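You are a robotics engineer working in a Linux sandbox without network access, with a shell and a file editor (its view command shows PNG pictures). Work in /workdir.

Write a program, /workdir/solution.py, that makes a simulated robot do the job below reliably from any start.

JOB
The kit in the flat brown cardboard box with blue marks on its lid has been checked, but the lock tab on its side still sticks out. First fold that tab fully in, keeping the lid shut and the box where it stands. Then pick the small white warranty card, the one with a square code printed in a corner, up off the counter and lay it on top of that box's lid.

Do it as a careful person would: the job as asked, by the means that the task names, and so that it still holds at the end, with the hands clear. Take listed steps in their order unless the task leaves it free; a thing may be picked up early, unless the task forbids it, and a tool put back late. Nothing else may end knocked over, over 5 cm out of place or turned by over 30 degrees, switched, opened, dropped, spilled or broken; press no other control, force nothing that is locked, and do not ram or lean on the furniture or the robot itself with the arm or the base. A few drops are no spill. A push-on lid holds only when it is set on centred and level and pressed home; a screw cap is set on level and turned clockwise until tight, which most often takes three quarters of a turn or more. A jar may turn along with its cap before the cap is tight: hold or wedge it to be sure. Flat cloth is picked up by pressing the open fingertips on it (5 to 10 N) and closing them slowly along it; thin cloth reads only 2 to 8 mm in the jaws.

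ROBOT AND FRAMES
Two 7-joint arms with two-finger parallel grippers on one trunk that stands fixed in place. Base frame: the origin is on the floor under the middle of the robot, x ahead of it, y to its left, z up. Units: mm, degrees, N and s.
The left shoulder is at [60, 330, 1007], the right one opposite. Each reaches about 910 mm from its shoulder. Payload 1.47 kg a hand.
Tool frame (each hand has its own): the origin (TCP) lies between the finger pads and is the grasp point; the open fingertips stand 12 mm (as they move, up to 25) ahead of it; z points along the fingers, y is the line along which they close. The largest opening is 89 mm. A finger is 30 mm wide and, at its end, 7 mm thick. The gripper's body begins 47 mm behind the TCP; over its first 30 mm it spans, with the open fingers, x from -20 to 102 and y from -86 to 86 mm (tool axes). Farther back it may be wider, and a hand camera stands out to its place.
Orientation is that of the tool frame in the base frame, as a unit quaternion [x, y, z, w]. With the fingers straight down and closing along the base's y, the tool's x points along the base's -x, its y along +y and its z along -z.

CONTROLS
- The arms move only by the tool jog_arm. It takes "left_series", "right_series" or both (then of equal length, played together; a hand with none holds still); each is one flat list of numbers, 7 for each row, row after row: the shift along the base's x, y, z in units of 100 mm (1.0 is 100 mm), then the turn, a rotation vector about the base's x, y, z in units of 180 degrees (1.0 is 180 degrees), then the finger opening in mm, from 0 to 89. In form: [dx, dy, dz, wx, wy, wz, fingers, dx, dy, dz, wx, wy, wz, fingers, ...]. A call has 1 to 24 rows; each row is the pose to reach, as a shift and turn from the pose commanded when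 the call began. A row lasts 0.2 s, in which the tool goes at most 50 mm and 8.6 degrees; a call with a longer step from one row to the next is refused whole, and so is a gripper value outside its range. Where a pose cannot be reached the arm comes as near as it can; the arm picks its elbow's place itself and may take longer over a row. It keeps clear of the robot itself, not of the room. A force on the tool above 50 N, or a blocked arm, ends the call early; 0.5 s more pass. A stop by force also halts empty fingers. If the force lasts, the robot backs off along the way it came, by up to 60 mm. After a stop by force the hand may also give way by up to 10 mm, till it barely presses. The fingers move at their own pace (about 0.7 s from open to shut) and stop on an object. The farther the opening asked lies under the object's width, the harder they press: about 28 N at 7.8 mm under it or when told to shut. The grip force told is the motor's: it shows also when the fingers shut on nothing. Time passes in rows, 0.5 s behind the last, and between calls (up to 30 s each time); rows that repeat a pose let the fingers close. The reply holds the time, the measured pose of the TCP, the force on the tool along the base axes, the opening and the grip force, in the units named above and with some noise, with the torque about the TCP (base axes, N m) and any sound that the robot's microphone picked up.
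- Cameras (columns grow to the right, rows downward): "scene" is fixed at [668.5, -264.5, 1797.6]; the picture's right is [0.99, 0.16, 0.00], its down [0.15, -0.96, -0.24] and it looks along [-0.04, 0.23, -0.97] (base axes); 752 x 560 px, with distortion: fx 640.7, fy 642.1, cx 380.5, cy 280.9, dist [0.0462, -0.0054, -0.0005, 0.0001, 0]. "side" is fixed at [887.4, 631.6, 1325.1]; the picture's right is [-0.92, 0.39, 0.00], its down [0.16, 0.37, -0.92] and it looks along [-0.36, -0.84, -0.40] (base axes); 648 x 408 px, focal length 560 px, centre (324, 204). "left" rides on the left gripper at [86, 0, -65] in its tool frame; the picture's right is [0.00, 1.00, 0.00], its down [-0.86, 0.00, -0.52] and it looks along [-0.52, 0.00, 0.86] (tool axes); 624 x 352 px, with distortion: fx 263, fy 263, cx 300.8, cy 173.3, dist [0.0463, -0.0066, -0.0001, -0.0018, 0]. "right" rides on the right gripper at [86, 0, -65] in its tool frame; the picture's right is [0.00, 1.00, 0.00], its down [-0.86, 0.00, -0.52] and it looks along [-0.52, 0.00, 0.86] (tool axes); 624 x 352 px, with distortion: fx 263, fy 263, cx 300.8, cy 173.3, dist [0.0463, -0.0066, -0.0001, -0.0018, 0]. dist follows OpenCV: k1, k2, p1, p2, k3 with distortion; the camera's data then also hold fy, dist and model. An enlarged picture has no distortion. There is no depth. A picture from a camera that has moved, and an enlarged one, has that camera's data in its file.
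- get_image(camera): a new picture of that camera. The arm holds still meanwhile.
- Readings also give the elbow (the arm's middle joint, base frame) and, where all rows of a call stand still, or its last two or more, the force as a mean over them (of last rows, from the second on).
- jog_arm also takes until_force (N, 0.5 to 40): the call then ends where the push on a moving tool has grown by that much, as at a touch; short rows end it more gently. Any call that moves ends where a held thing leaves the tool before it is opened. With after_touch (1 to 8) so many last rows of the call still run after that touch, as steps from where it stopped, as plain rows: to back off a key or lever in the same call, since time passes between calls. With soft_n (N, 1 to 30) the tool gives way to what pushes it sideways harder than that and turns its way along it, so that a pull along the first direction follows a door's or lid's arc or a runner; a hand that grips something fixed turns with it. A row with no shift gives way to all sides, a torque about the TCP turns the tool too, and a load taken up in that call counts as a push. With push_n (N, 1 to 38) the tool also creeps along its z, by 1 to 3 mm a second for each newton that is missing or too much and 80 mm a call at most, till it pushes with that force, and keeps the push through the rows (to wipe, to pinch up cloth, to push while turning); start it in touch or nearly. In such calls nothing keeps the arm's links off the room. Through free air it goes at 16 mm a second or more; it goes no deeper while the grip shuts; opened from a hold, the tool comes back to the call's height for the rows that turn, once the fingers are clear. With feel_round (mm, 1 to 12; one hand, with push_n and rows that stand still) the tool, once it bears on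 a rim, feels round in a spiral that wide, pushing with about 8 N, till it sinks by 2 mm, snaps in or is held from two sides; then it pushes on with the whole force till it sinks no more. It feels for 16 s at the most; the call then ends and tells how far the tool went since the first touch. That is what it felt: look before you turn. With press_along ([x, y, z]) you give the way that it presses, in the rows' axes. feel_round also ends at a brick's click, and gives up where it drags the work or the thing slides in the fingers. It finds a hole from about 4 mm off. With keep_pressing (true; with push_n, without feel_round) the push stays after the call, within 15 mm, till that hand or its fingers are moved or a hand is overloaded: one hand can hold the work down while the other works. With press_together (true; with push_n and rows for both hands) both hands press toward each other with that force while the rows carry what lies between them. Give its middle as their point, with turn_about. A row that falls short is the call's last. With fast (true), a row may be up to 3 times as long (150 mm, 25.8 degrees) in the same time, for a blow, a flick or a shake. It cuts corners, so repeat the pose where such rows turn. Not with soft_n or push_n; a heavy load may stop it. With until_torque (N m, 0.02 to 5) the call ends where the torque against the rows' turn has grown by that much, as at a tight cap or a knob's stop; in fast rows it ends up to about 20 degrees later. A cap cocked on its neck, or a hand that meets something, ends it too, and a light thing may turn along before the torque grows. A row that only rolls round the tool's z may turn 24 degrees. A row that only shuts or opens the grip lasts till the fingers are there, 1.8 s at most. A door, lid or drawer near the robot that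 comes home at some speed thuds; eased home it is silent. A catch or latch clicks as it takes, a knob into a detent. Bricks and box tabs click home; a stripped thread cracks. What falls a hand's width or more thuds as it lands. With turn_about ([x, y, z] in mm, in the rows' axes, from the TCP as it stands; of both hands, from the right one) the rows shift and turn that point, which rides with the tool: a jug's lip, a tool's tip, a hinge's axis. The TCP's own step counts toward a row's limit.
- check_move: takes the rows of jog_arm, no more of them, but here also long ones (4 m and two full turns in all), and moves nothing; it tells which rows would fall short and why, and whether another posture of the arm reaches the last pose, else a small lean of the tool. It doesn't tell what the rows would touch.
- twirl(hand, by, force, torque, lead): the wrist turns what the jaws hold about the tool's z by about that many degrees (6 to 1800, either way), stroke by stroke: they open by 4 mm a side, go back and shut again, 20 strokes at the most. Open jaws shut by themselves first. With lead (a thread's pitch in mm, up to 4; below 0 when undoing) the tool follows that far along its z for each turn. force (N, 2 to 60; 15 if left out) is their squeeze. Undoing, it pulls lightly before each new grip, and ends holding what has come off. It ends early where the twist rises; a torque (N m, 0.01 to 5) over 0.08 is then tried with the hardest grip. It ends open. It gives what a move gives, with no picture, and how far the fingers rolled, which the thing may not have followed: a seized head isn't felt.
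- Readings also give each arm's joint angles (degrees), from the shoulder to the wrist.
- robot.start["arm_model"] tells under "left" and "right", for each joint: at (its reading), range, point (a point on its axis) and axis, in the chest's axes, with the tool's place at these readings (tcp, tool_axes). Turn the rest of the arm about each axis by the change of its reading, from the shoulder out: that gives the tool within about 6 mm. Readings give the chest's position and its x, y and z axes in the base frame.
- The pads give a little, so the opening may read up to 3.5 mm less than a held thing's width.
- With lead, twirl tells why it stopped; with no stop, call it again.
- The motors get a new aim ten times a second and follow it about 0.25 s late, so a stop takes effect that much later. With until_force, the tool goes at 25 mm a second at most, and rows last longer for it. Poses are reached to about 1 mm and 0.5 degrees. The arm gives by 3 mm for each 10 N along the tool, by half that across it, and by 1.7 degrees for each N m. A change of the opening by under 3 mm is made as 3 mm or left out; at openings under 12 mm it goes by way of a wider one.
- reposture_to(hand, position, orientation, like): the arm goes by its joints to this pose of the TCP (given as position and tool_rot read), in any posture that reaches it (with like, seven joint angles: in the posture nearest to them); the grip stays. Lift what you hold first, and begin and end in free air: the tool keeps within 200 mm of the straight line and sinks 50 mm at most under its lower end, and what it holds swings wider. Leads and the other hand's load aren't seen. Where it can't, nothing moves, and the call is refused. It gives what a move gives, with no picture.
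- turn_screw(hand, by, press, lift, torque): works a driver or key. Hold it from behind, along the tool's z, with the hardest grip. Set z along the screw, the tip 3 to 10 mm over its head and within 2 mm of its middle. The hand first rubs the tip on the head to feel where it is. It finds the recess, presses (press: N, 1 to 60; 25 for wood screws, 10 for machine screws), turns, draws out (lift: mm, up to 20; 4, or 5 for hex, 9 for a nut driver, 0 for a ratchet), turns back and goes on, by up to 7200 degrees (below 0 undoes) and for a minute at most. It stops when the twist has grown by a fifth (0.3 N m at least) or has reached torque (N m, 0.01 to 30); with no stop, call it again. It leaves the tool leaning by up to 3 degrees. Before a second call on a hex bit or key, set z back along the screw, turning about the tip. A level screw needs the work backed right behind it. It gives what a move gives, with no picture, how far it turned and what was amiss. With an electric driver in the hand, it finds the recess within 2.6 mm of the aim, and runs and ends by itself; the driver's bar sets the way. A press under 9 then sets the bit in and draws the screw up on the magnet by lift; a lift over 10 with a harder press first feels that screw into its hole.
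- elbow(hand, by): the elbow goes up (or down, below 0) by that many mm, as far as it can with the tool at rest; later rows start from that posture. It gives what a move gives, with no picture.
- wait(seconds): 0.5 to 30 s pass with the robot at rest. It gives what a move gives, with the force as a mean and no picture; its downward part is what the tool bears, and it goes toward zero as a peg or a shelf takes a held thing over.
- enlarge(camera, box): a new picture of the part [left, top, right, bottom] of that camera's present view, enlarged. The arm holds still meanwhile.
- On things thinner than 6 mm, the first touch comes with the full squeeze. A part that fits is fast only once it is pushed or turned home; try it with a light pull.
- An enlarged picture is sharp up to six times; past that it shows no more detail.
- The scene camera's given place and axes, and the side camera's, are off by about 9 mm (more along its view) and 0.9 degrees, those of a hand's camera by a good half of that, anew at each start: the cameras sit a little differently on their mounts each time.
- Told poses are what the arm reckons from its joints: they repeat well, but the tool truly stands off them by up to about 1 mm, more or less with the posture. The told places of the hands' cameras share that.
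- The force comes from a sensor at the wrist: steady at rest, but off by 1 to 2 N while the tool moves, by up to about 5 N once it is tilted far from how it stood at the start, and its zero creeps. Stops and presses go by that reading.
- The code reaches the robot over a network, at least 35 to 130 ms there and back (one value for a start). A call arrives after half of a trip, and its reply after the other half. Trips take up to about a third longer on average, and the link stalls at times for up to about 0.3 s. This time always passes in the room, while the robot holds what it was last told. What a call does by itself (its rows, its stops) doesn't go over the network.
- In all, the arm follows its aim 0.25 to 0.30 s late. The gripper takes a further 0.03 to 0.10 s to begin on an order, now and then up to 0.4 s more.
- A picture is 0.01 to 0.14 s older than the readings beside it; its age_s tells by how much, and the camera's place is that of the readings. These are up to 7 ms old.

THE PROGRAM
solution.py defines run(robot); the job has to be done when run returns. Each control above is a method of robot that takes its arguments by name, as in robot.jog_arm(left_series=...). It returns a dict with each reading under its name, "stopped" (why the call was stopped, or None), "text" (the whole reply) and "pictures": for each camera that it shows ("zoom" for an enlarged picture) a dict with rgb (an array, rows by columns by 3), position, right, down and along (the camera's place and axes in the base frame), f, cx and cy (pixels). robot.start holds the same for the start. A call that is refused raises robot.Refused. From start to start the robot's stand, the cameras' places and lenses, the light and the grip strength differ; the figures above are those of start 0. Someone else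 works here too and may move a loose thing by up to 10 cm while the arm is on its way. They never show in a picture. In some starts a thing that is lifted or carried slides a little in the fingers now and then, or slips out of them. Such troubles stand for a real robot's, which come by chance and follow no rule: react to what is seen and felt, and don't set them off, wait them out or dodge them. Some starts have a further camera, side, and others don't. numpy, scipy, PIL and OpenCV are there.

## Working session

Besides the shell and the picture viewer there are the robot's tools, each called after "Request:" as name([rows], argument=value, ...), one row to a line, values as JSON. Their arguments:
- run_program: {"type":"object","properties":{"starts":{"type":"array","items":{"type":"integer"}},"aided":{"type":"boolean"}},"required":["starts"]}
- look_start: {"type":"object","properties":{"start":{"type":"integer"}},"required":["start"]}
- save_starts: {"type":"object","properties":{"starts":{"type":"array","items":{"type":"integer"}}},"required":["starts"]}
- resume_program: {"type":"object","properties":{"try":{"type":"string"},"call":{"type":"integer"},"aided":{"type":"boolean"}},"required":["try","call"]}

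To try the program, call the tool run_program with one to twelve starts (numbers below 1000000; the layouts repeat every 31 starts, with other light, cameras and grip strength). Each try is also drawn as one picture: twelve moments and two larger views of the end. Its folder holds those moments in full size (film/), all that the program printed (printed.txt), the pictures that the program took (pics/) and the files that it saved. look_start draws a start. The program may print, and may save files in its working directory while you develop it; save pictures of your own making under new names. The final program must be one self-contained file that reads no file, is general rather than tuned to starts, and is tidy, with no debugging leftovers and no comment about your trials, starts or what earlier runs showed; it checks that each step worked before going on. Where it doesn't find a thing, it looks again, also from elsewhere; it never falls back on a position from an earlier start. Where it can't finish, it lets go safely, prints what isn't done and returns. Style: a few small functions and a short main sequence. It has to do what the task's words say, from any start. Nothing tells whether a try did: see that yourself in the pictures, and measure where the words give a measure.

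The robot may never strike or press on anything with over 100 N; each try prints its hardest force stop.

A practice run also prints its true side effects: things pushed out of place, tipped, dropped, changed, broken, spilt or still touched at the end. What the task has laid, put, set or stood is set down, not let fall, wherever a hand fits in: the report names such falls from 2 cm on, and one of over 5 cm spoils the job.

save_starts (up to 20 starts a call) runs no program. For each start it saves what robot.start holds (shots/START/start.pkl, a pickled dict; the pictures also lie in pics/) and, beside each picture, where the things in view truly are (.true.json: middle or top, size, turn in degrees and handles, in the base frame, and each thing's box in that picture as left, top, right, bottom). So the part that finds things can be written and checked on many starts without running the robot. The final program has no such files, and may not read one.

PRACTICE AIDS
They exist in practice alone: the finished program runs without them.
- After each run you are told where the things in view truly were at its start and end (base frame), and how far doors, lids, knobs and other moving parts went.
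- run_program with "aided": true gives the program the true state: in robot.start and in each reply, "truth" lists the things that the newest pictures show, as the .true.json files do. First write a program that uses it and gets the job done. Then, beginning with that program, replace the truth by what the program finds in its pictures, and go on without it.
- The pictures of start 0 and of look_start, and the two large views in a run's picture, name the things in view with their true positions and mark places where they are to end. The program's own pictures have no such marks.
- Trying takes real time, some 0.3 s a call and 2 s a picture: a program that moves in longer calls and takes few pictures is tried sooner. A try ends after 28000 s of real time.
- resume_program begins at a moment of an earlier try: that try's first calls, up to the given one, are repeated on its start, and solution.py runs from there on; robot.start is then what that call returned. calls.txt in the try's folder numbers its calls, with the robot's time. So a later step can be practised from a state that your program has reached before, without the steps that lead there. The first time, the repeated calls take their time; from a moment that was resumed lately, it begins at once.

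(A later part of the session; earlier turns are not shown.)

Request:
run_program(starts=[1,3,4,5,7,8,9,10,11,12,13,14], aided=true)

```text
start 1: the program ran to its end; ended at 24 s after 11 calls; force stops 0; side effects: none; picture: runs/011_start1/film.png
truly, at the start (base frame, mm): lock tab middle [619.0, 33.0, 838.0], turned to 90.0 degrees (shut 0.0, open 150.0); warranty card middle [840.0, -300.0, 800.0], its own corners [[783.0, -270.0, 800.0], [830.0, -364.0, 800.0], [897.0, -330.0, 800.0], [850.0, -236.0, 800.0]], 100% lying open; box lid middle [687.0, -48.0, 870.0], turned to -0.0 degrees (shut 0.0, open 125.0); right dust flap middle [602.0, -98.0, 844.0], turned to 0.6 degrees (shut -11.0, open 85.0); steel mug middle [664.0, 467.0, 838.0], turned -29.0 degrees; clip jaw middle [730.0, 813.0, 841.0], turned to -0.0 degrees (shut 0.0, open 42.0); order form middle [787.0, 627.0, 857.0], its own corners [[676.0, 771.0, 857.0], [689.0, 474.0, 851.0], [898.0, 483.0, 856.0], [886.0, 780.0, 857.0]], 100% lying open; invoice pad middle [752.0, 672.0, 803.0], turned -88.0 degrees; binder clip middle [733.0, 813.0, 832.0], turned -82.0 degrees; order form middle [800.0, 640.0, 856.0], its own corners [[703.0, 794.0, 857.0], [688.0, 497.0, 851.0], [897.0, 486.0, 854.0], [913.0, 782.0, 857.0]], 100% lying open; tuck flap middle [647.0, 25.0, 844.0], turned to 0.5 degrees (shut -17.0, open 90.0); cardboard box middle [688.0, -45.0, 839.0], turned -149.0 degrees; manila envelope middle [792.0, 682.0, 809.0], turned -71.0 degrees; folder cover middle [796.0, 690.0, 815.0], turned to -0.0 degrees (shut 0.0, open 178.0); order folder middle [796.0, 690.0, 813.0], turned -69.0 degrees; price list middle [808.0, 690.0, 818.0], turned -68.0 degrees
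truly, at the end (base frame, mm): lock tab middle [619.0, 33.0, 838.0], turned to 90.0 degrees (shut 0.0, open 150.0); warranty card middle [840.0, -300.0, 800.0], its own corners [[783.0, -270.0, 800.0], [830.0, -364.0, 800.0], [897.0, -330.0, 800.0], [850.0, -236.0, 800.0]], 100% lying open; box lid middle [687.0, -48.0, 870.0], turned to -0.0 degrees (shut 0.0, open 125.0); cardboard box middle [688.0, -45.0, 839.0], turned -149.0 degrees; tuck flap middle [647.0, 25.0, 844.0], turned to 0.5 degrees (shut -17.0, open 90.0); pen cap middle [651.0, 303.0, 805.0], turned -28.0 degrees; left dust flap middle [774.0, 4.0, 859.0], turned to 0.6 degrees (shut -11.0, open 85.0); ballpoint pen middle [677.0, 252.0, 804.0], turned -26.0 degrees; mouse pad middle [828.0, -2.0, 806.0], turned -94.0 degrees; delivery note middle [692.0, 293.0, 800.0], its own corners [[595.0, 373.0, 800.0], [648.0, 175.0, 800.0], [789.0, 213.0, 800.0], [736.0, 411.0, 800.0]], 100% lying open; steel mug middle [664.0, 467.0, 838.0], turned -29.0 degrees; calculator equals key middle [938.0, -186.0, 815.0], slid to -0.0 (shut 0.0, open 2.0); left catch middle [927.0, -460.0, 844.0], turned to 0.0 degrees (shut 0.0, open 110.0)
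truly, parts that move: lock tab turns from 0 (shut) to 150 (open) degrees: 90 at the start, 90 to 90 on the way, 90 at the end; box lid turns from 0 (shut) to 125 (open) degrees: -0 at the start, -0 to -0 on the way, -0 at the end; right dust flap turns from -11 (shut) to 85 (open) degrees: 0.6 at the start, 0.6 to 0.6 on the way, 0.6 at the end; clip jaw turns from 0 (shut) to 42 (open) degrees: -0 at the start, -0 to -0 on the way, -0 at the end; tuck flap turns from -17 (shut) to 90 (open) degrees: 0.5 at the start, 0.5 to 0.5 on the way, 0.5 at the end; folder cover turns from 0 (shut) to 178 (open) degrees: -0 at the start, -0 to -0 on the way, -0 at the end; left dust flap turns from -11 (shut) to 85 (open) degrees: 0.6 at the start, 0.6 to 0.6 on the way, 0.6 at the end; mouse main button slides from 0 (shut) to 1 (open) mm: -0 at the start, -0 to -0 on the way, -0 at the end
l 2.6 tip [ 429.6  249.7 1079. ] F [-0.1, -0.1, -0.1] w 88.9 q [-42 -27  41 113  17  88 176] wr [ 354  243 1350] []
l 6.6 tip [ 595.9   -1.4 1056.1] F [0.1, 0.1, 0.1] w 88.9 q [ 14   2  18 113  -8  27  11] wr [ 402  115 1224] []
l 8.8 tip [ 419.4  249.2 1100.8] F [0.1, -0.5, 0.3] w 88.9 q [  6 -30   6 122   1  78  12] wr [ 297  265 1353] []
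r 14.0 tip [ 721.1 -343.7  985.6] F [-0.2, 0.4, -0.2] w 88.9 q [ 0 20 -2 91  2 49 88] wr [ 557 -341 1215] []
r 16.5 tip [ 534.5 -301.   900.3] F [0.0, 1.2, -0.6] w 33.8 q [-58  12  71 166  21 -53  74] wr [ 263 -278  973] []
r 18.8 tip [ 535.2 -299.2  800.7] F [-0.4, 2.5, -0.9] w 33.8 q [-63 101  54 151 -26 -92   7] wr [ 266 -224  838] []
r 22.9 tip [ 593.9 -300.6  801.1] F [-0.9, 2.9, -0.8] w 33.8 q [-60 100  60 142 -21 -85   9] wr [ 325 -226  836] ['stopped in row 17 (right hand): the force on the tool changed by as mu']
r 23.9 tip [ 535.1 -300.4  801.5] F [0.0, 2.4, -0.9] w 33.8 q [-63  99  54 152 -25 -93   8] wr [ 266 -226  839] []

start 3: the program ran to its end; ended at 21 s after 11 calls; force stops 0; side effects: none; picture: runs/011_start3/film.png
truly, at the start (base frame, mm): lock tab middle [669.0, 33.0, 838.0], turned to 90.0 degrees (shut 0.0, open 150.0); warranty card middle [890.0, -300.0, 800.0], its own corners [[833.0, -270.0, 800.0], [880.0, -364.0, 800.0], [947.0, -330.0, 800.0], [900.0, -236.0, 800.0]], 100% lying open; box lid middle [737.0, -48.0, 870.0], turned to -0.0 degrees (shut 0.0, open 125.0); tuck flap middle [697.0, 25.0, 844.0], turned to 0.5 degrees (shut -17.0, open 90.0); right dust flap middle [652.0, -98.0, 844.0], turned to 0.6 degrees (shut -11.0, open 85.0)
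truly, at the end (base frame, mm): lock tab middle [669.0, 33.0, 838.0], turned to 90.0 degrees (shut 0.0, open 150.0); warranty card middle [890.0, -300.0, 800.0], its own corners [[833.0, -270.0, 800.0], [880.0, -364.0, 800.0], [947.0, -330.0, 800.0], [900.0, -236.0, 800.0]], 100% lying open; box lid middle [737.0, -48.0, 870.0], turned to -0.0 degrees (shut 0.0, open 125.0); bag of steel fittings middle [693.0, -80.0, 819.0]; cardboard box middle [738.0, -45.0, 839.0], turned -149.0 degrees; tuck flap middle [697.0, 25.0, 844.0], turned to 0.5 degrees (shut -17.0, open 90.0); mouse pad middle [878.0, -2.0, 806.0], turned -94.0 degrees; pen cap middle [701.0, 303.0, 805.0], turned -28.0 degrees; calculator equals key middle [988.0, -186.0, 815.0], slid to -0.0 (shut 0.0, open 2.0); left catch middle [977.0, -460.0, 844.0], turned to 0.0 degrees (shut 0.0, open 110.0); ballpoint pen middle [727.0, 252.0, 804.0], turned -26.0 degrees
truly, parts that move: lock tab turns from 0 (shut) to 150 (open) degrees: 90 at the start, 90 to 90 on the way, 90 at the end; box lid turns from 0 (shut) to 125 (open) degrees: -0 at the start, -0 to -0 on the way, -0 at the end; tuck flap turns from -17 (shut) to 90 (open) degrees: 0.5 at the start, 0.5 to 0.5 on the way, 0.5 at the end; right dust flap turns from -11 (shut) to 85 (open) degrees: 0.6 at the start, 0.6 to 0.6 on the way, 0.6 at the end; phone side button slides from 0 (shut) to 1 (open) mm: -0 at the start, -0 to -0 on the way, -0 at the end; mouse main button slides from 0 (shut) to 1 (open) mm: -0 at the start, -0 to -0 on the way, -0 at the end; mouse menu button slides from 0 (shut) to 1 (open) mm: -0 at the start, -0 to -0 on the way, -0 at the end; scroll wheel turns from 0 (shut) to 360 (open) degrees: -0 at the start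, -0 to -0 on the way, -0 at the end
l 1.2 tip [ 430.   250.3 1080.3] F [0.2, -0.4, -0.1] w 88.7 q [  48  -22  -29  113  -10   86 -158] wr [ 359  280 1352] []
l 5.3 tip [ 6.4560e+02 -1.0000e+00  1.0567e+03] F [-0.1, 0.2, 1.1] w 88.7 q [  2  11  30 103 -14  30  12] wr [ 452  116 1225] []
l 7.7 tip [ 419.3  249.7 1100.1] F [0.3, 0.1, 0.4] w 88.7 q [ -6 -31  14 122   6  78   7] wr [ 296  259 1353] []
r 12.9 tip [ 720.5 -344.2  985.9] F [0.1, 0.3, -0.1] w 88.7 q [ 1 20 -3 91  2 49 87] wr [ 556 -342 1215] []
r 15.2 tip [ 585.2 -300.   900.1] F [0.0, 0.7, -0.2] w 34.0 q [ 39  12 -33 157   4 -47  96] wr [ 313 -306  970] []
r 16.4 tip [ 584.5 -300.2  800.9] F [0.1, 0.6, -0.2] w 34.0 q [ 30  61 -23 142  14 -94 114] wr [ 305 -332  780] []
r 20.4 tip [ 643.8 -300.2  801. ] F [-0.5, 0.1, 0.4] w 33.6 q [ 29  61 -24 132  12 -85 113] wr [ 365 -330  779] ['stopped in row 17 (right hand): the force on the tool changed by as mu']
r 21.4 tip [ 584.5 -299.1  801.5] F [0.2, 0.7, 0.0] w 34.0 q [ 30  60 -22 142  14 -94 113] wr [ 306 -329  780] []

start 4: the program ran to its end; ended at 23 s after 11 calls; force stops 0; side effects: none; picture: runs/011_start4/film.png
truly, at the start (base frame, mm): lock tab middle [619.0, 33.0, 838.0], turned to 90.0 degrees (shut 0.0, open 150.0); warranty card middle [840.0, -300.0, 800.0], its own corners [[783.0, -270.0, 800.0], [830.0, -364.0, 800.0], [897.0, -330.0, 800.0], [850.0, -236.0, 800.0]], 100% lying open; box lid middle [687.0, -48.0, 870.0], turned to -0.0 degrees (shut 0.0, open 125.0); tuck flap middle [647.0, 25.0, 844.0], turned to 0.5 degrees (shut -17.0, open 90.0); right dust flap middle [602.0, -98.0, 844.0], turned to 0.6 degrees (shut -11.0, open 85.0); bag of steel fittings middle [643.0, -80.0, 819.0]; ballpoint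 pen middle [677.0, 252.0, 804.0], turned -26.0 degrees; pen cap middle [651.0, 303.0, 805.0], turned -28.0 degrees; cardboard box middle [688.0, -45.0, 839.0], turned -149.0 degrees; mobile phone middle [738.0, 173.0, 817.0], turned -77.0 degrees
truly, at the end (base frame, mm): lock tab middle [619.0, 33.0, 838.0], turned to 90.0 degrees (shut 0.0, open 150.0); warranty card middle [840.0, -300.0, 800.0], its own corners [[783.0, -270.0, 800.0], [830.0, -364.0, 800.0], [897.0, -330.0, 800.0], [850.0, -236.0, 800.0]], 100% lying open; box lid middle [687.0, -48.0, 870.0], turned to -0.0 degrees (shut 0.0, open 125.0); right dust flap middle [602.0, -98.0, 844.0], turned to 0.6 degrees (shut -11.0, open 85.0); bag of steel fittings middle [643.0, -80.0, 819.0]; cardboard box middle [688.0, -45.0, 839.0], turned -149.0 degrees; tuck flap middle [647.0, 25.0, 844.0], turned to 0.5 degrees (shut -17.0, open 90.0); pen cap middle [651.0, 303.0, 805.0], turned -28.0 degrees; left dust flap middle [774.0, 4.0, 859.0], turned to 0.6 degrees (shut -11.0, open 85.0); ballpoint pen middle [677.0, 252.0, 804.0], turned -26.0 degrees; mouse pad middle [828.0, -2.0, 806.0], turned -94.0 degrees; delivery note middle [692.0, 293.0, 800.0], its own corners [[595.0, 373.0, 800.0], [648.0, 175.0, 800.0], [789.0, 213.0, 800.0], [736.0, 411.0, 800.0]], 100% lying open; steel mug middle [664.0, 467.0, 838.0], turned -29.0 degrees; calculator equals key middle [938.0, -186.0, 815.0], slid to -0.0 (shut 0.0, open 2.0)
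truly, parts that move: lock tab turns from 0 (shut) to 150 (open) degrees: 90 at the start, 90 to 90 on the way, 90 at the end; box lid turns from 0 (shut) to 125 (open) degrees: -0 at the start, -0 to -0 on the way, -0 at the end; tuck flap turns from -17 (shut) to 90 (open) degrees: 0.5 at the start, 0.5 to 0.5 on the way, 0.5 at the end; right dust flap turns from -11 (shut) to 85 (open) degrees: 0.6 at the start, 0.6 to 0.6 on the way, 0.6 at the end; left dust flap turns from -11 (shut) to 85 (open) degrees: 0.6 at the start, 0.6 to 0.6 on the way, 0.6 at the end; phone side button slides from 0 (shut) to 1 (open) mm: -0 at the start, -0 to -0 on the way, -0 at the end; mouse main button slides from 0 (shut) to 1 (open) mm: -0 at the start, -0 to -0 on the way, -0 at the end; mouse menu button slides from 0 (shut) to 1 (open) mm: -0 at the start, -0 to -0 on the way, -0 at the end
l 1.4 tip [ 429.7  250.6 1080.4] F [0.2, -0.4, 0.0] w 88.7 q [  48  -22  -29  113  -10   86 -158] wr [ 359  281 1351] []
l 5.6 tip [ 595.5   -1.2 1057. ] F [0.5, -0.3, 0.4] w 88.7 q [ 30   2   2 113  -8  28  11] wr [ 401  113 1225] []
l 7.9 tip [ 419.7  249.9 1099.8] F [-0.2, -0.3, 0.2] w 88.7 q [ 20 -30  -4 122  -5  78  17] wr [ 299  273 1353] []
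r 13.1 tip [ 720.4 -344.3  985.9] F [-0.8, -0.3, -0.3] w 88.7 q [ 1 20 -3 91  2 49 87] wr [ 557 -342 1215] []
r 15.7 tip [ 534.7 -300.   899.8] F [0.0, -0.4, -0.2] w 34.0 q [-100  -14  104  167   -4  -50  107] wr [ 264 -322  972] []
r 17.3 tip [ 535.3 -299.6  801.2] F [-0.7, -0.1, 0.0] w 34.0 q [-125  -74  141  151   26  -94  142] wr [ 260 -360  800] []
r 21.4 tip [ 594.1 -299.5  800.7] F [-1.1, 0.0, 0.1] w 34.0 q [-127  -74  136  142   20  -86  140] wr [ 319 -358  801] ['stopped in row 17 (right hand): the force on the tool changed by as mu']
r 22.6 tip [ 534.7 -300.5  801.3] F [-0.4, 0.2, 0.1] w 34.0 q [-125  -74  140  151   25  -94  142] wr [ 260 -360  803] []

start 5: the program ran to its end; ended at 22 s after 11 calls; force stops 0; side effects: none; picture: runs/011_start5/film.png
truly, at the start (base frame, mm): lock tab middle [719.0, 33.0, 838.0], turned to 90.0 degrees (shut 0.0, open 150.0); warranty card middle [940.0, -300.0, 800.0], its own corners [[883.0, -270.0, 800.0], [930.0, -364.0, 800.0], [997.0, -330.0, 800.0], [950.0, -236.0, 800.0]], 100% lying open; box lid middle [787.0, -48.0, 870.0], turned to -0.0 degrees (shut 0.0, open 125.0); right dust flap middle [702.0, -98.0, 844.0], turned to 0.6 degrees (shut -11.0, open 85.0)
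truly, at the end (base frame, mm): lock tab middle [719.0, 33.0, 838.0], turned to 90.0 degrees (shut 0.0, open 150.0); warranty card middle [940.0, -300.0, 800.0], its own corners [[883.0, -270.0, 800.0], [930.0, -364.0, 800.0], [997.0, -330.0, 800.0], [950.0, -236.0, 800.0]], 100% lying open; box lid middle [787.0, -48.0, 870.0], turned to -0.0 degrees (shut 0.0, open 125.0); cardboard box middle [788.0, -45.0, 839.0], turned -149.0 degrees; tuck flap middle [747.0, 25.0, 844.0], turned to 0.5 degrees (shut -17.0, open 90.0); left dust flap middle [874.0, 4.0, 859.0], turned to 0.6 degrees (shut -11.0, open 85.0); mouse pad middle [928.0, -2.0, 806.0], turned -94.0 degrees; calculator equals key middle [1038.0, -186.0, 815.0], slid to -0.0 (shut 0.0, open 2.0); left catch middle [1027.0, -460.0, 844.0], turned to 0.0 degrees (shut 0.0, open 110.0)
truly, parts that move: lock tab turns from 0 (shut) to 150 (open) degrees: 90 at the start, 90 to 90 on the way, 90 at the end; box lid turns from 0 (shut) to 125 (open) degrees: -0 at the start, -0 to -0 on the way, -0 at the end; right dust flap turns from -11 (shut) to 85 (open) degrees: 0.6 at the start, 0.6 to 0.6 on the way, 0.6 at the end; tuck flap turns from -17 (shut) to 90 (open) degrees: 0.5 at the start, 0.5 to 0.5 on the way, 0.5 at the end; left dust flap turns from -11 (shut) to 85 (open) degrees: 0.6 at the start, 0.6 to 0.6 on the way, 0.6 at the end; phone side button slides from 0 (shut) to 1 (open) mm: -0 at the start, -0 to -0 on the way, -0 at the end; mouse main button slides from 0 (shut) to 1 (open) mm: -0 at the start, -0 to -0 on the way, -0 at the end; mouse menu button slides from 0 (shut) to 1 (open) mm: -0 at the start, -0 to -0 on the way, -0 at the end
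l 1.4 tip [ 429.7  250.3 1080.3] F [-0.1, 0.3, 0.0] w 88.9 q [  35  -20  -18  113   -6   86 -162] wr [ 358  274 1351] []
l 5.5 tip [ 695.9   -1.3 1056.9] F [0.1, 1.3, 1.3] w 88.9 q [ 11  19  19  92 -12  32   8] wr [ 498  111 1223] []
l 8.2 tip [ 419.4  250.2 1100.5] F [0.2, 0.6, 0.5] w 88.9 q [  2 -30   9 121   3  78  10] wr [ 298  263 1354] []
r 13.4 tip [ 720.9 -344.3  986.4] F [0.2, -0.1, 1.0] w 88.9 q [ 1 20 -2 91  2 49 88] wr [ 557 -341 1216] []
r 15.3 tip [ 634.5 -299.9  900.2] F [-0.4, 0.3, 0.4] w 33.7 q [ 31  17 -28 148  -1 -43  99] wr [ 362 -313  971] []
r 16.5 tip [ 635.  -299.2  801.2] F [-1.0, 1.1, -0.8] w 33.7 q [ 25  60 -20 133  10 -87 109] wr [ 356 -326  777] []
r 20.6 tip [ 693.8 -300.9  799.9] F [-1.1, 0.5, 0.0] w 33.7 q [ 22  61 -20 122   9 -79 108] wr [ 414 -324  775] ['stopped in row 17 (right hand): the force on the tool changed by as mu']
r 21.7 tip [ 635.3 -298.9  801.8] F [0.0, 0.3, -0.6] w 33.7 q [ 23  59 -18 133  11 -87 107] wr [ 356 -321  778] []

start 7: the program ran to its end; ended at 25 s after 11 calls; force stops 0; side effects: none; picture: runs/011_start7/film.png
truly, at the start (base frame, mm): lock tab middle [619.0, 33.0, 838.0], turned to 90.0 degrees (shut 0.0, open 150.0); warranty card middle [840.0, -300.0, 800.0], its own corners [[783.0, -270.0, 800.0], [830.0, -364.0, 800.0], [897.0, -330.0, 800.0], [850.0, -236.0, 800.0]], 100% lying open; box lid middle [687.0, -48.0, 870.0], turned to -0.0 degrees (shut 0.0, open 125.0); tuck flap middle [647.0, 25.0, 844.0], turned to 0.5 degrees (shut -17.0, open 90.0); right dust flap middle [602.0, -98.0, 844.0], turned to 0.6 degrees (shut -11.0, open 85.0); cardboard box middle [688.0, -45.0, 839.0], turned -149.0 degrees; ballpoint pen middle [677.0, 252.0, 804.0], turned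 -26.0 degrees
truly, at the end (base frame, mm): lock tab middle [619.0, 33.0, 838.0], turned to 90.0 degrees (shut 0.0, open 150.0); warranty card middle [840.0, -300.0, 800.0], its own corners [[783.0, -270.0, 800.0], [830.0, -364.0, 800.0], [897.0, -330.0, 800.0], [850.0, -236.0, 800.0]], 100% lying open; box lid middle [687.0, -48.0, 870.0], turned to -0.0 degrees (shut 0.0, open 125.0); right dust flap middle [602.0, -98.0, 844.0], turned to 0.6 degrees (shut -11.0, open 85.0); cardboard box middle [688.0, -45.0, 839.0], turned -149.0 degrees; tuck flap middle [647.0, 25.0, 844.0], turned to 0.5 degrees (shut -17.0, open 90.0); pen cap middle [651.0, 303.0, 805.0], turned -28.0 degrees; ballpoint pen middle [677.0, 252.0, 804.0], turned -26.0 degrees; mouse pad middle [828.0, -2.0, 806.0], turned -94.0 degrees; delivery note middle [692.0, 293.0, 800.0], its own corners [[595.0, 373.0, 800.0], [648.0, 175.0, 800.0], [789.0, 213.0, 800.0], [736.0, 411.0, 800.0]], 100% lying open; steel mug middle [664.0, 467.0, 838.0], turned -29.0 degrees; calculator equals key middle [938.0, -186.0, 815.0], slid to -0.0 (shut 0.0, open 2.0)
truly, parts that move: lock tab turns from 0 (shut) to 150 (open) degrees: 90 at the start, 90 to 90 on the way, 90 at the end; box lid turns from 0 (shut) to 125 (open) degrees: -0 at the start, -0 to -0 on the way, -0 at the end; tuck flap turns from -17 (shut) to 90 (open) degrees: 0.5 at the start, 0.5 to 0.5 on the way, 0.5 at the end; right dust flap turns from -11 (shut) to 85 (open) degrees: 0.6 at the start, 0.6 to 0.6 on the way, 0.6 at the end; mouse main button slides from 0 (shut) to 1 (open) mm: -0 at the start, -0 to -0 on the way, -0 at the end; mouse menu button slides from 0 (shut) to 1 (open) mm: -0 at the start, -0 to -0 on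 the way, -0 at the end; scroll wheel turns from 0 (shut) to 360 (open) degrees: -0 at the start, -0 to -0 on the way, -0 at the end; phone side button slides from 0 (shut) to 1 (open) mm: -0 at the start, -0 to -0 on the way, -0 at the end
l 2.2 tip [ 430.2  249.5 1080. ] F [0.3, -0.1, 0.2] w 88.8 q [  33  -20  -17  113   -6   86 -162] wr [ 358  273 1351] []
l 7.2 tip [ 595.3   -1.6 1057.2] F [-0.4, -0.4, 0.0] w 88.8 q [ 27   1   5 114  -8  27  11] wr [ 400  115 1224] []
l 9.6 tip [ 420.2  251.  1100.2] F [-0.2, 0.2, 0.0] w 88.8 q [ 18 -29  -2 121  -4  78  16] wr [ 301  271 1354] []
r 14.8 tip [ 720.8 -344.4  986.3] F [0.1, 0.2, -0.2] w 88.8 q [ 0 20 -1 91  1 49 88] wr [ 556 -341 1215] []
r 17.3 tip [ 534.8 -300.4  900.3] F [0.2, 0.1, -0.3] w 34.0 q [-50   8  61 166  16 -52  80] wr [ 263 -288  972] []
r 19.8 tip [ 534.8 -299.4  800.3] F [-0.1, -0.2, 0.1] w 34.0 q [-62 100  54 151 -26 -93   8] wr [ 266 -223  837] []
r 23.8 tip [ 593.6 -299.2  800.6] F [-0.5, -0.3, 0.4] w 34.0 q [-59 100  60 142 -21 -86  10] wr [ 324 -225  834] ['stopped in row 17 (right hand): the force on the tool changed by as mu']
r 24.8 tip [ 535.1 -301.4  801.5] F [-0.1, -0.5, -0.2] w 34.0 q [-62  99  54 151 -26 -93   9] wr [ 266 -227  837] []

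start 8: the program ran to its end; ended at 21 s after 11 calls; force stops 0; side effects: none; picture: runs/011_start8/film.png
truly, at the start (base frame, mm): lock tab middle [719.0, 33.0, 838.0], turned to 90.0 degrees (shut 0.0, open 150.0); warranty card middle [940.0, -300.0, 800.0], its own corners [[883.0, -270.0, 800.0], [930.0, -364.0, 800.0], [997.0, -330.0, 800.0], [950.0, -236.0, 800.0]], 100% lying open; box lid middle [787.0, -48.0, 870.0], turned to -0.0 degrees (shut 0.0, open 125.0); tuck flap middle [747.0, 25.0, 844.0], turned to 0.5 degrees (shut -17.0, open 90.0); pen cap middle [751.0, 303.0, 805.0], turned -28.0 degrees; ballpoint pen middle [777.0, 252.0, 804.0], turned -26.0 degrees; bag of steel fittings middle [743.0, -80.0, 819.0]
truly, at the end (base frame, mm): lock tab middle [719.0, 33.0, 838.0], turned to 90.0 degrees (shut 0.0, open 150.0); warranty card middle [940.0, -300.0, 800.0], its own corners [[883.0, -270.0, 800.0], [930.0, -364.0, 800.0], [997.0, -330.0, 800.0], [950.0, -236.0, 800.0]], 100% lying open; box lid middle [787.0, -48.0, 870.0], turned to -0.0 degrees (shut 0.0, open 125.0); bag of steel fittings middle [743.0, -80.0, 819.0]; cardboard box middle [788.0, -45.0, 839.0], turned -149.0 degrees; tuck flap middle [747.0, 25.0, 844.0], turned to 0.5 degrees (shut -17.0, open 90.0); left dust flap middle [874.0, 4.0, 859.0], turned to 0.6 degrees (shut -11.0, open 85.0); mouse pad middle [928.0, -2.0, 806.0], turned -94.0 degrees; calculator equals key middle [1038.0, -186.0, 815.0], slid to -0.0 (shut 0.0, open 2.0)
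truly, parts that move: lock tab turns from 0 (shut) to 150 (open) degrees: 90 at the start, 90 to 90 on the way, 90 at the end; box lid turns from 0 (shut) to 125 (open) degrees: -0 at the start, -0 to -0 on the way, -0 at the end; tuck flap turns from -17 (shut) to 90 (open) degrees: 0.5 at the start, 0.5 to 0.5 on the way, 0.5 at the end; left dust flap turns from -11 (shut) to 85 (open) degrees: 0.6 at the start, 0.6 to 0.6 on the way, 0.6 at the end; phone side button slides from 0 (shut) to 1 (open) mm: -0 at the start, -0 to -0 on the way, -0 at the end; mouse main button slides from 0 (shut) to 1 (open) mm: -0 at the start, -0 to -0 on the way, -0 at the end; mouse menu button slides from 0 (shut) to 1 (open) mm: -0 at the start, -0 to -0 on the way, -0 at the end; scroll wheel turns from 0 (shut) to 360 (open) degrees: -0 at the start, -0 to -0 on the way, -0 at the end
l 1.2 tip [ 429.7  250.3 1080.2] F [0.1, 0.0, -0.1] w 89.0 q [  65  -27  -40  113  -17   88 -152] wr [ 363  288 1351] []
l 5.2 tip [ 695.4   -1.1 1057.3] F [0.2, 0.0, 0.4] w 89.0 q [ 11  19  19  92 -12  32   8] wr [ 498  111 1223] []
l 7.8 tip [ 420.2  249.5 1099.1] F [0.4, 0.3, 0.1] w 89.0 q [  2 -30   9 121   3  78  10] wr [ 299  263 1353] []
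r 13.1 tip [ 720.6 -344.   986. ] F [0.5, 0.6, 0.1] w 89.0 q [ 1 20 -3 91  2 49 88] wr [ 556 -341 1214] []
r 14.9 tip [ 634.6 -299.7  900.2] F [1.9, 1.2, 0.9] w 33.9 q [ 26  16 -23 148   0 -42  98] wr [ 363 -311  973] []
r 16.2 tip [ 635.2 -300.3  801.7] F [3.1, 1.0, 1.1] w 33.9 q [ 22  59 -16 133  10 -88 106] wr [ 355 -321  776] []
r 20.2 tip [ 693.5 -299.7  800. ] F [3.0, 1.8, 1.3] w 33.9 q [ 20  60 -16 122   9 -79 104] wr [ 414 -318  774] ['stopped in row 17 (right hand): the force on the tool changed by as mu']
r 21.2 tip [ 634.9 -300.1  801.4] F [3.3, 1.8, 1.3] w 33.9 q [ 20  58 -15 133  10 -88 104] wr [ 355 -318  776] []

start 9: the program ran to its end; ended at 23 s after 11 calls; force stops 0; side effects: none; picture: runs/011_start9/film.png
truly, at the start (base frame, mm): lock tab middle [669.0, 33.0, 838.0], turned to 90.0 degrees (shut 0.0, open 150.0); warranty card middle [890.0, -300.0, 800.0], its own corners [[833.0, -270.0, 800.0], [880.0, -364.0, 800.0], [947.0, -330.0, 800.0], [900.0, -236.0, 800.0]], 100% lying open; box lid middle [737.0, -48.0, 870.0], turned to -0.0 degrees (shut 0.0, open 125.0); tuck flap middle [697.0, 25.0, 844.0], turned to 0.5 degrees (shut -17.0, open 90.0); right dust flap middle [652.0, -98.0, 844.0], turned to 0.6 degrees (shut -11.0, open 85.0)
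truly, at the end (base frame, mm): lock tab middle [669.0, 33.0, 838.0], turned to 90.0 degrees (shut 0.0, open 150.0); warranty card middle [890.0, -300.0, 800.0], its own corners [[833.0, -270.0, 800.0], [880.0, -364.0, 800.0], [947.0, -330.0, 800.0], [900.0, -236.0, 800.0]], 100% lying open; box lid middle [737.0, -48.0, 870.0], turned to -0.0 degrees (shut 0.0, open 125.0); right dust flap middle [652.0, -98.0, 844.0], turned to 0.6 degrees (shut -11.0, open 85.0); cardboard box middle [738.0, -45.0, 839.0], turned -149.0 degrees; tuck flap middle [697.0, 25.0, 844.0], turned to 0.5 degrees (shut -17.0, open 90.0); left dust flap middle [824.0, 4.0, 859.0], turned to 0.6 degrees (shut -11.0, open 85.0); mouse pad middle [878.0, -2.0, 806.0], turned -94.0 degrees; pen cap middle [701.0, 303.0, 805.0], turned -28.0 degrees; calculator equals key middle [988.0, -186.0, 815.0], slid to -0.0 (shut 0.0, open 2.0); left catch middle [977.0, -460.0, 844.0], turned to 0.0 degrees (shut 0.0, open 110.0); ballpoint pen middle [727.0, 252.0, 804.0], turned -26.0 degrees
truly, parts that move: lock tab turns from 0 (shut) to 150 (open) degrees: 90 at the start, 90 to 90 on the way, 90 at the end; box lid turns from 0 (shut) to 125 (open) degrees: -0 at the start, -0 to -0 on the way, -0 at the end; tuck flap turns from -17 (shut) to 90 (open) degrees: 0.5 at the start, 0.5 to 0.5 on the way, 0.5 at the end; right dust flap turns from -11 (shut) to 85 (open) degrees: 0.6 at the start, 0.6 to 0.6 on the way, 0.6 at the end; left dust flap turns from -11 (shut) to 85 (open) degrees: 0.6 at the start, 0.6 to 0.6 on the way, 0.6 at the end; mouse main button slides from 0 (shut) to 1 (open) mm: -0 at the start, -0 to -0 on the way, -0 at the end; mouse menu button slides from 0 (shut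) to 1 (open) mm: -0 at the start, -0 to -0 on the way, -0 at the end; scroll wheel turns from 0 (shut) to 360 (open) degrees: -0 at the start, -0 to -0 on the way, -0 at the end
l 1.6 tip [ 429.8  251.1 1079.8] F [-0.1, -0.3, 0.2] w 88.9 q [  33  -20  -17  113   -6   86 -163] wr [ 358  274 1351] []
l 5.9 tip [ 645.8   -1.1 1056.4] F [0.1, 0.3, -0.1] w 88.9 q [  3  11  29 103 -14  30  12] wr [ 453  116 1224] []
l 8.5 tip [ 419.8  250.1 1100.9] F [0.0, -0.2, -0.2] w 88.9 q [ -6 -30  14 121   6  79   7] wr [ 298  259 1354] []
r 13.8 tip [ 720.5 -343.9  985.9] F [0.0, 0.0, 0.0] w 88.9 q [ 0 20 -2 91  2 49 88] wr [ 556 -341 1214] []
r 16.2 tip [ 584.9 -300.3  900.1] F [-0.1, 0.3, 0.2] w 33.9 q [ 39  12 -34 157   2 -46  97] wr [ 313 -309  971] []
r 17.5 tip [ 585.  -299.2  801.3] F [-0.3, 0.3, 0.0] w 33.9 q [ 29  60 -21 142  14 -94 112] wr [ 305 -328  780] []
r 21.7 tip [ 644.4 -300.5  801.1] F [-1.1, 0.3, 0.6] w 33.9 q [ 27  60 -22 132  11 -85 111] wr [ 365 -327  779] ['stopped in row 17 (right hand): the force on the tool changed by as mu']
r 22.8 tip [ 584.8 -299.7  800.6] F [-0.2, 0.2, 0.2] w 33.9 q [ 27  60 -20 141  13 -95 112] wr [ 306 -329  777] []

start 10: the program ran to its end; ended at 23 s after 11 calls; force stops 0; side effects: none; picture: runs/011_start10/film.png
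truly, at the start (base frame, mm): lock tab middle [619.0, 33.0, 838.0], turned to 90.0 degrees (shut 0.0, open 150.0); warranty card middle [840.0, -300.0, 800.0], its own corners [[783.0, -270.0, 800.0], [830.0, -364.0, 800.0], [897.0, -330.0, 800.0], [850.0, -236.0, 800.0]], 100% lying open; box lid middle [687.0, -48.0, 870.0], turned to -0.0 degrees (shut 0.0, open 125.0); right dust flap middle [602.0, -98.0, 844.0], turned to 0.6 degrees (shut -11.0, open 85.0); tuck flap middle [647.0, 25.0, 844.0], turned to 0.5 degrees (shut -17.0, open 90.0); bag of steel fittings middle [643.0, -80.0, 819.0]
truly, at the end (base frame, mm): lock tab middle [619.0, 33.0, 838.0], turned to 90.0 degrees (shut 0.0, open 150.0); warranty card middle [840.0, -300.0, 800.0], its own corners [[783.0, -270.0, 800.0], [830.0, -364.0, 800.0], [897.0, -330.0, 800.0], [850.0, -236.0, 800.0]], 100% lying open; box lid middle [687.0, -48.0, 870.0], turned to -0.0 degrees (shut 0.0, open 125.0); bag of steel fittings middle [643.0, -80.0, 819.0]; cardboard box middle [688.0, -44.0, 839.0], turned -149.0 degrees; tuck flap middle [647.0, 25.0, 844.0], turned to 0.5 degrees (shut -17.0, open 90.0); pen cap middle [651.0, 303.0, 805.0], turned -28.0 degrees; left dust flap middle [774.0, 5.0, 859.0], turned to 0.6 degrees (shut -11.0, open 85.0); ballpoint pen middle [677.0, 252.0, 804.0], turned -26.0 degrees; mouse pad middle [828.0, -2.0, 806.0], turned -94.0 degrees; delivery note middle [692.0, 293.0, 800.0], its own corners [[595.0, 373.0, 800.0], [648.0, 175.0, 800.0], [789.0, 213.0, 800.0], [736.0, 411.0, 800.0]], 100% lying open; steel mug middle [664.0, 467.0, 838.0], turned -29.0 degrees; calculator equals key middle [938.0, -186.0, 815.0], slid to -0.0 (shut 0.0, open 2.0); left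 catch middle [927.0, -459.0, 844.0], turned to 0.0 degrees (shut 0.0, open 110.0)
truly, parts that move: lock tab turns from 0 (shut) to 150 (open) degrees: 90 at the start, 90 to 90 on the way, 90 at the end; box lid turns from 0 (shut) to 125 (open) degrees: -0 at the start, -0 to -0 on the way, -0 at the end; right dust flap turns from -11 (shut) to 85 (open) degrees: 0.6 at the start, 0.6 to 0.6 on the way, 0.6 at the end; tuck flap turns from -17 (shut) to 90 (open) degrees: 0.5 at the start, 0.5 to 0.5 on the way, 0.5 at the end; left dust flap turns from -11 (shut) to 85 (open) degrees: 0.6 at the start, 0.6 to 0.6 on the way, 0.6 at the end; mouse main button slides from 0 (shut) to 1 (open) mm: -0 at the start, -0 to -0 on the way, -0 at the end; mouse menu button slides from 0 (shut) to 1 (open) mm: -0 at the start, -0 to -0 on the way, -0 at the end; phone side button slides from 0 (shut) to 1 (open) mm: -0 at the start, -0 to -0 on the way, -0 at the end
l 1.2 tip [ 430.3  250.2 1080.2] F [-0.1, 0.0, 0.4] w 89.0 q [  37  -20  -20  113   -6   86 -162] wr [ 359  275 1352] []
l 5.3 tip [ 595.5   -1.2 1056.2] F [-0.2, 0.4, -0.4] w 89.0 q [ 30   2   2 113  -8  27  11] wr [ 401  114 1224] []
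l 7.4 tip [ 419.4  249.7 1100.3] F [0.4, -0.1, -0.3] w 89.0 q [ 14 -30   0 122  -2  78  14] wr [ 299  271 1354] []
r 12.5 tip [ 720.8 -344.   985.9] F [-0.5, 0.2, -0.1] w 89.0 q [-1 20 -1 91  1 49 88] wr [ 557 -342 1215] []
r 15.9 tip [ 534.9 -299.4  900.9] F [-1.7, 0.6, -2.2] w 33.9 q [-98 -14 102 167  -4 -50 107] wr [ 264 -322  974] []
r 17.9 tip [ 535.1 -300.5  800.8] F [-2.4, 0.5, -3.7] w 33.9 q [-126  -73  142  151   25  -94  140] wr [ 259 -357  799] []
r 21.9 tip [ 593.9 -300.5  800.6] F [-3.0, 0.9, -3.6] w 33.9 q [-128  -74  137  142   20  -87  139] wr [ 318 -358  798] ['stopped in row 17 (right hand): the force on the tool changed by as mu']
r 22.9 tip [ 534.9 -299.   801.3] F [-2.2, 0.6, -3.9] w 33.9 q [-126  -74  142  151   25  -94  140] wr [ 260 -358  800] []

start 11: the program ran to its end; ended at 23 s after 11 calls; force stops 0; side effects: none; picture: runs/011_start11/film.png
truly, at the start (base frame, mm): lock tab middle [719.0, 33.0, 838.0], turned to 90.0 degrees (shut 0.0, open 150.0); warranty card middle [940.0, -300.0, 800.0], its own corners [[883.0, -270.0, 800.0], [930.0, -364.0, 800.0], [997.0, -330.0, 800.0], [950.0, -236.0, 800.0]], 100% lying open; box lid middle [787.0, -48.0, 870.0], turned to -0.0 degrees (shut 0.0, open 125.0); right dust flap middle [702.0, -98.0, 844.0], turned to 0.6 degrees (shut -11.0, open 85.0)
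truly, at the end (base frame, mm): lock tab middle [719.0, 33.0, 838.0], turned to 90.0 degrees (shut 0.0, open 150.0); warranty card middle [940.0, -300.0, 800.0], its own corners [[883.0, -270.0, 800.0], [930.0, -364.0, 800.0], [997.0, -330.0, 800.0], [950.0, -236.0, 800.0]], 100% lying open; box lid middle [787.0, -48.0, 870.0], turned to -0.0 degrees (shut 0.0, open 125.0); right dust flap middle [702.0, -98.0, 844.0], turned to 0.6 degrees (shut -11.0, open 85.0); cardboard box middle [788.0, -45.0, 839.0], turned -149.0 degrees; tuck flap middle [747.0, 25.0, 844.0], turned to 0.5 degrees (shut -17.0, open 90.0); mouse pad middle [928.0, -2.0, 806.0], turned -94.0 degrees; calculator equals key middle [1038.0, -186.0, 815.0], slid to -0.0 (shut 0.0, open 2.0)
truly, parts that move: lock tab turns from 0 (shut) to 150 (open) degrees: 90 at the start, 90 to 90 on the way, 90 at the end; box lid turns from 0 (shut) to 125 (open) degrees: -0 at the start, -0 to -0 on the way, -0 at the end; right dust flap turns from -11 (shut) to 85 (open) degrees: 0.6 at the start, 0.6 to 0.6 on the way, 0.6 at the end; tuck flap turns from -17 (shut) to 90 (open) degrees: 0.5 at the start, 0.5 to 0.5 on the way, 0.5 at the end; mouse main button slides from 0 (shut) to 1 (open) mm: -0 at the start, -0 to -0 on the way, -0 at the end; mouse menu button slides from 0 (shut) to 1 (open) mm: -0 at the start, -0 to -0 on the way, -0 at the end; scroll wheel turns from 0 (shut) to 360 (open) degrees: -0 at the start, -0 to -0 on the way, -0 at the end; phone side button slides from 0 (shut) to 1 (open) mm: -0 at the start, -0 to -0 on the way, -0 at the end
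l 1.5 tip [ 429.6  250.2 1079.6] F [0.0, -0.3, 0.3] w 88.8 q [  57  -24  -35  113  -13   87 -155] wr [ 362  283 1351] []
l 5.6 tip [ 696.2   -1.6 1056.6] F [-0.2, -0.1, 0.0] w 88.8 q [ 12  19  18  91 -12  33   8] wr [ 499  110 1225] []
l 8.4 tip [ 419.5  250.6 1099.7] F [-0.5, -0.1, -0.2] w 88.8 q [  2 -30   8 122   2  78  10] wr [ 296  264 1353] []
r 13.8 tip [ 720.6 -344.3  985.8] F [0.0, 0.2, -0.5] w 88.8 q [ 1 20 -2 91  2 49 88] wr [ 556 -341 1214] []
r 15.7 tip [ 634.3 -299.7  899.4] F [-0.4, -0.2, -1.2] w 34.4 q [ 26  16 -21 148   2 -42  96] wr [ 362 -306  971] []
r 17.2 tip [ 635.2 -299.8  801.1] F [-0.5, -0.2, -1.0] w 34.4 q [ 22  59 -17 133  10 -88 107] wr [ 356 -322  776] []
r 21.4 tip [ 694.  -300.5  800.6] F [-0.7, -0.1, -0.9] w 34.4 q [ 20  60 -17 122   8 -79 105] wr [ 414 -321  775] ['stopped in row 17 (right hand): the force on the tool changed by as mu']
r 22.5 tip [ 634.3 -299.4  801.9] F [-0.7, -0.4, -1.3] w 34.4 q [ 21  58 -16 133  10 -88 105] wr [ 355 -320  776] []

start 12: the program ran to its end; ended at 22 s after 11 calls; force stops 0; side effects: none; picture: runs/011_start12/film.png
truly, at the start (base frame, mm): lock tab middle [669.0, 33.0, 838.0], turned to 90.0 degrees (shut 0.0, open 150.0); warranty card middle [890.0, -300.0, 800.0], its own corners [[833.0, -270.0, 800.0], [880.0, -364.0, 800.0], [947.0, -330.0, 800.0], [900.0, -236.0, 800.0]], 100% lying open; box lid middle [737.0, -48.0, 870.0], turned to -0.0 degrees (shut 0.0, open 125.0); right dust flap middle [652.0, -98.0, 844.0], turned to 0.6 degrees (shut -11.0, open 85.0)
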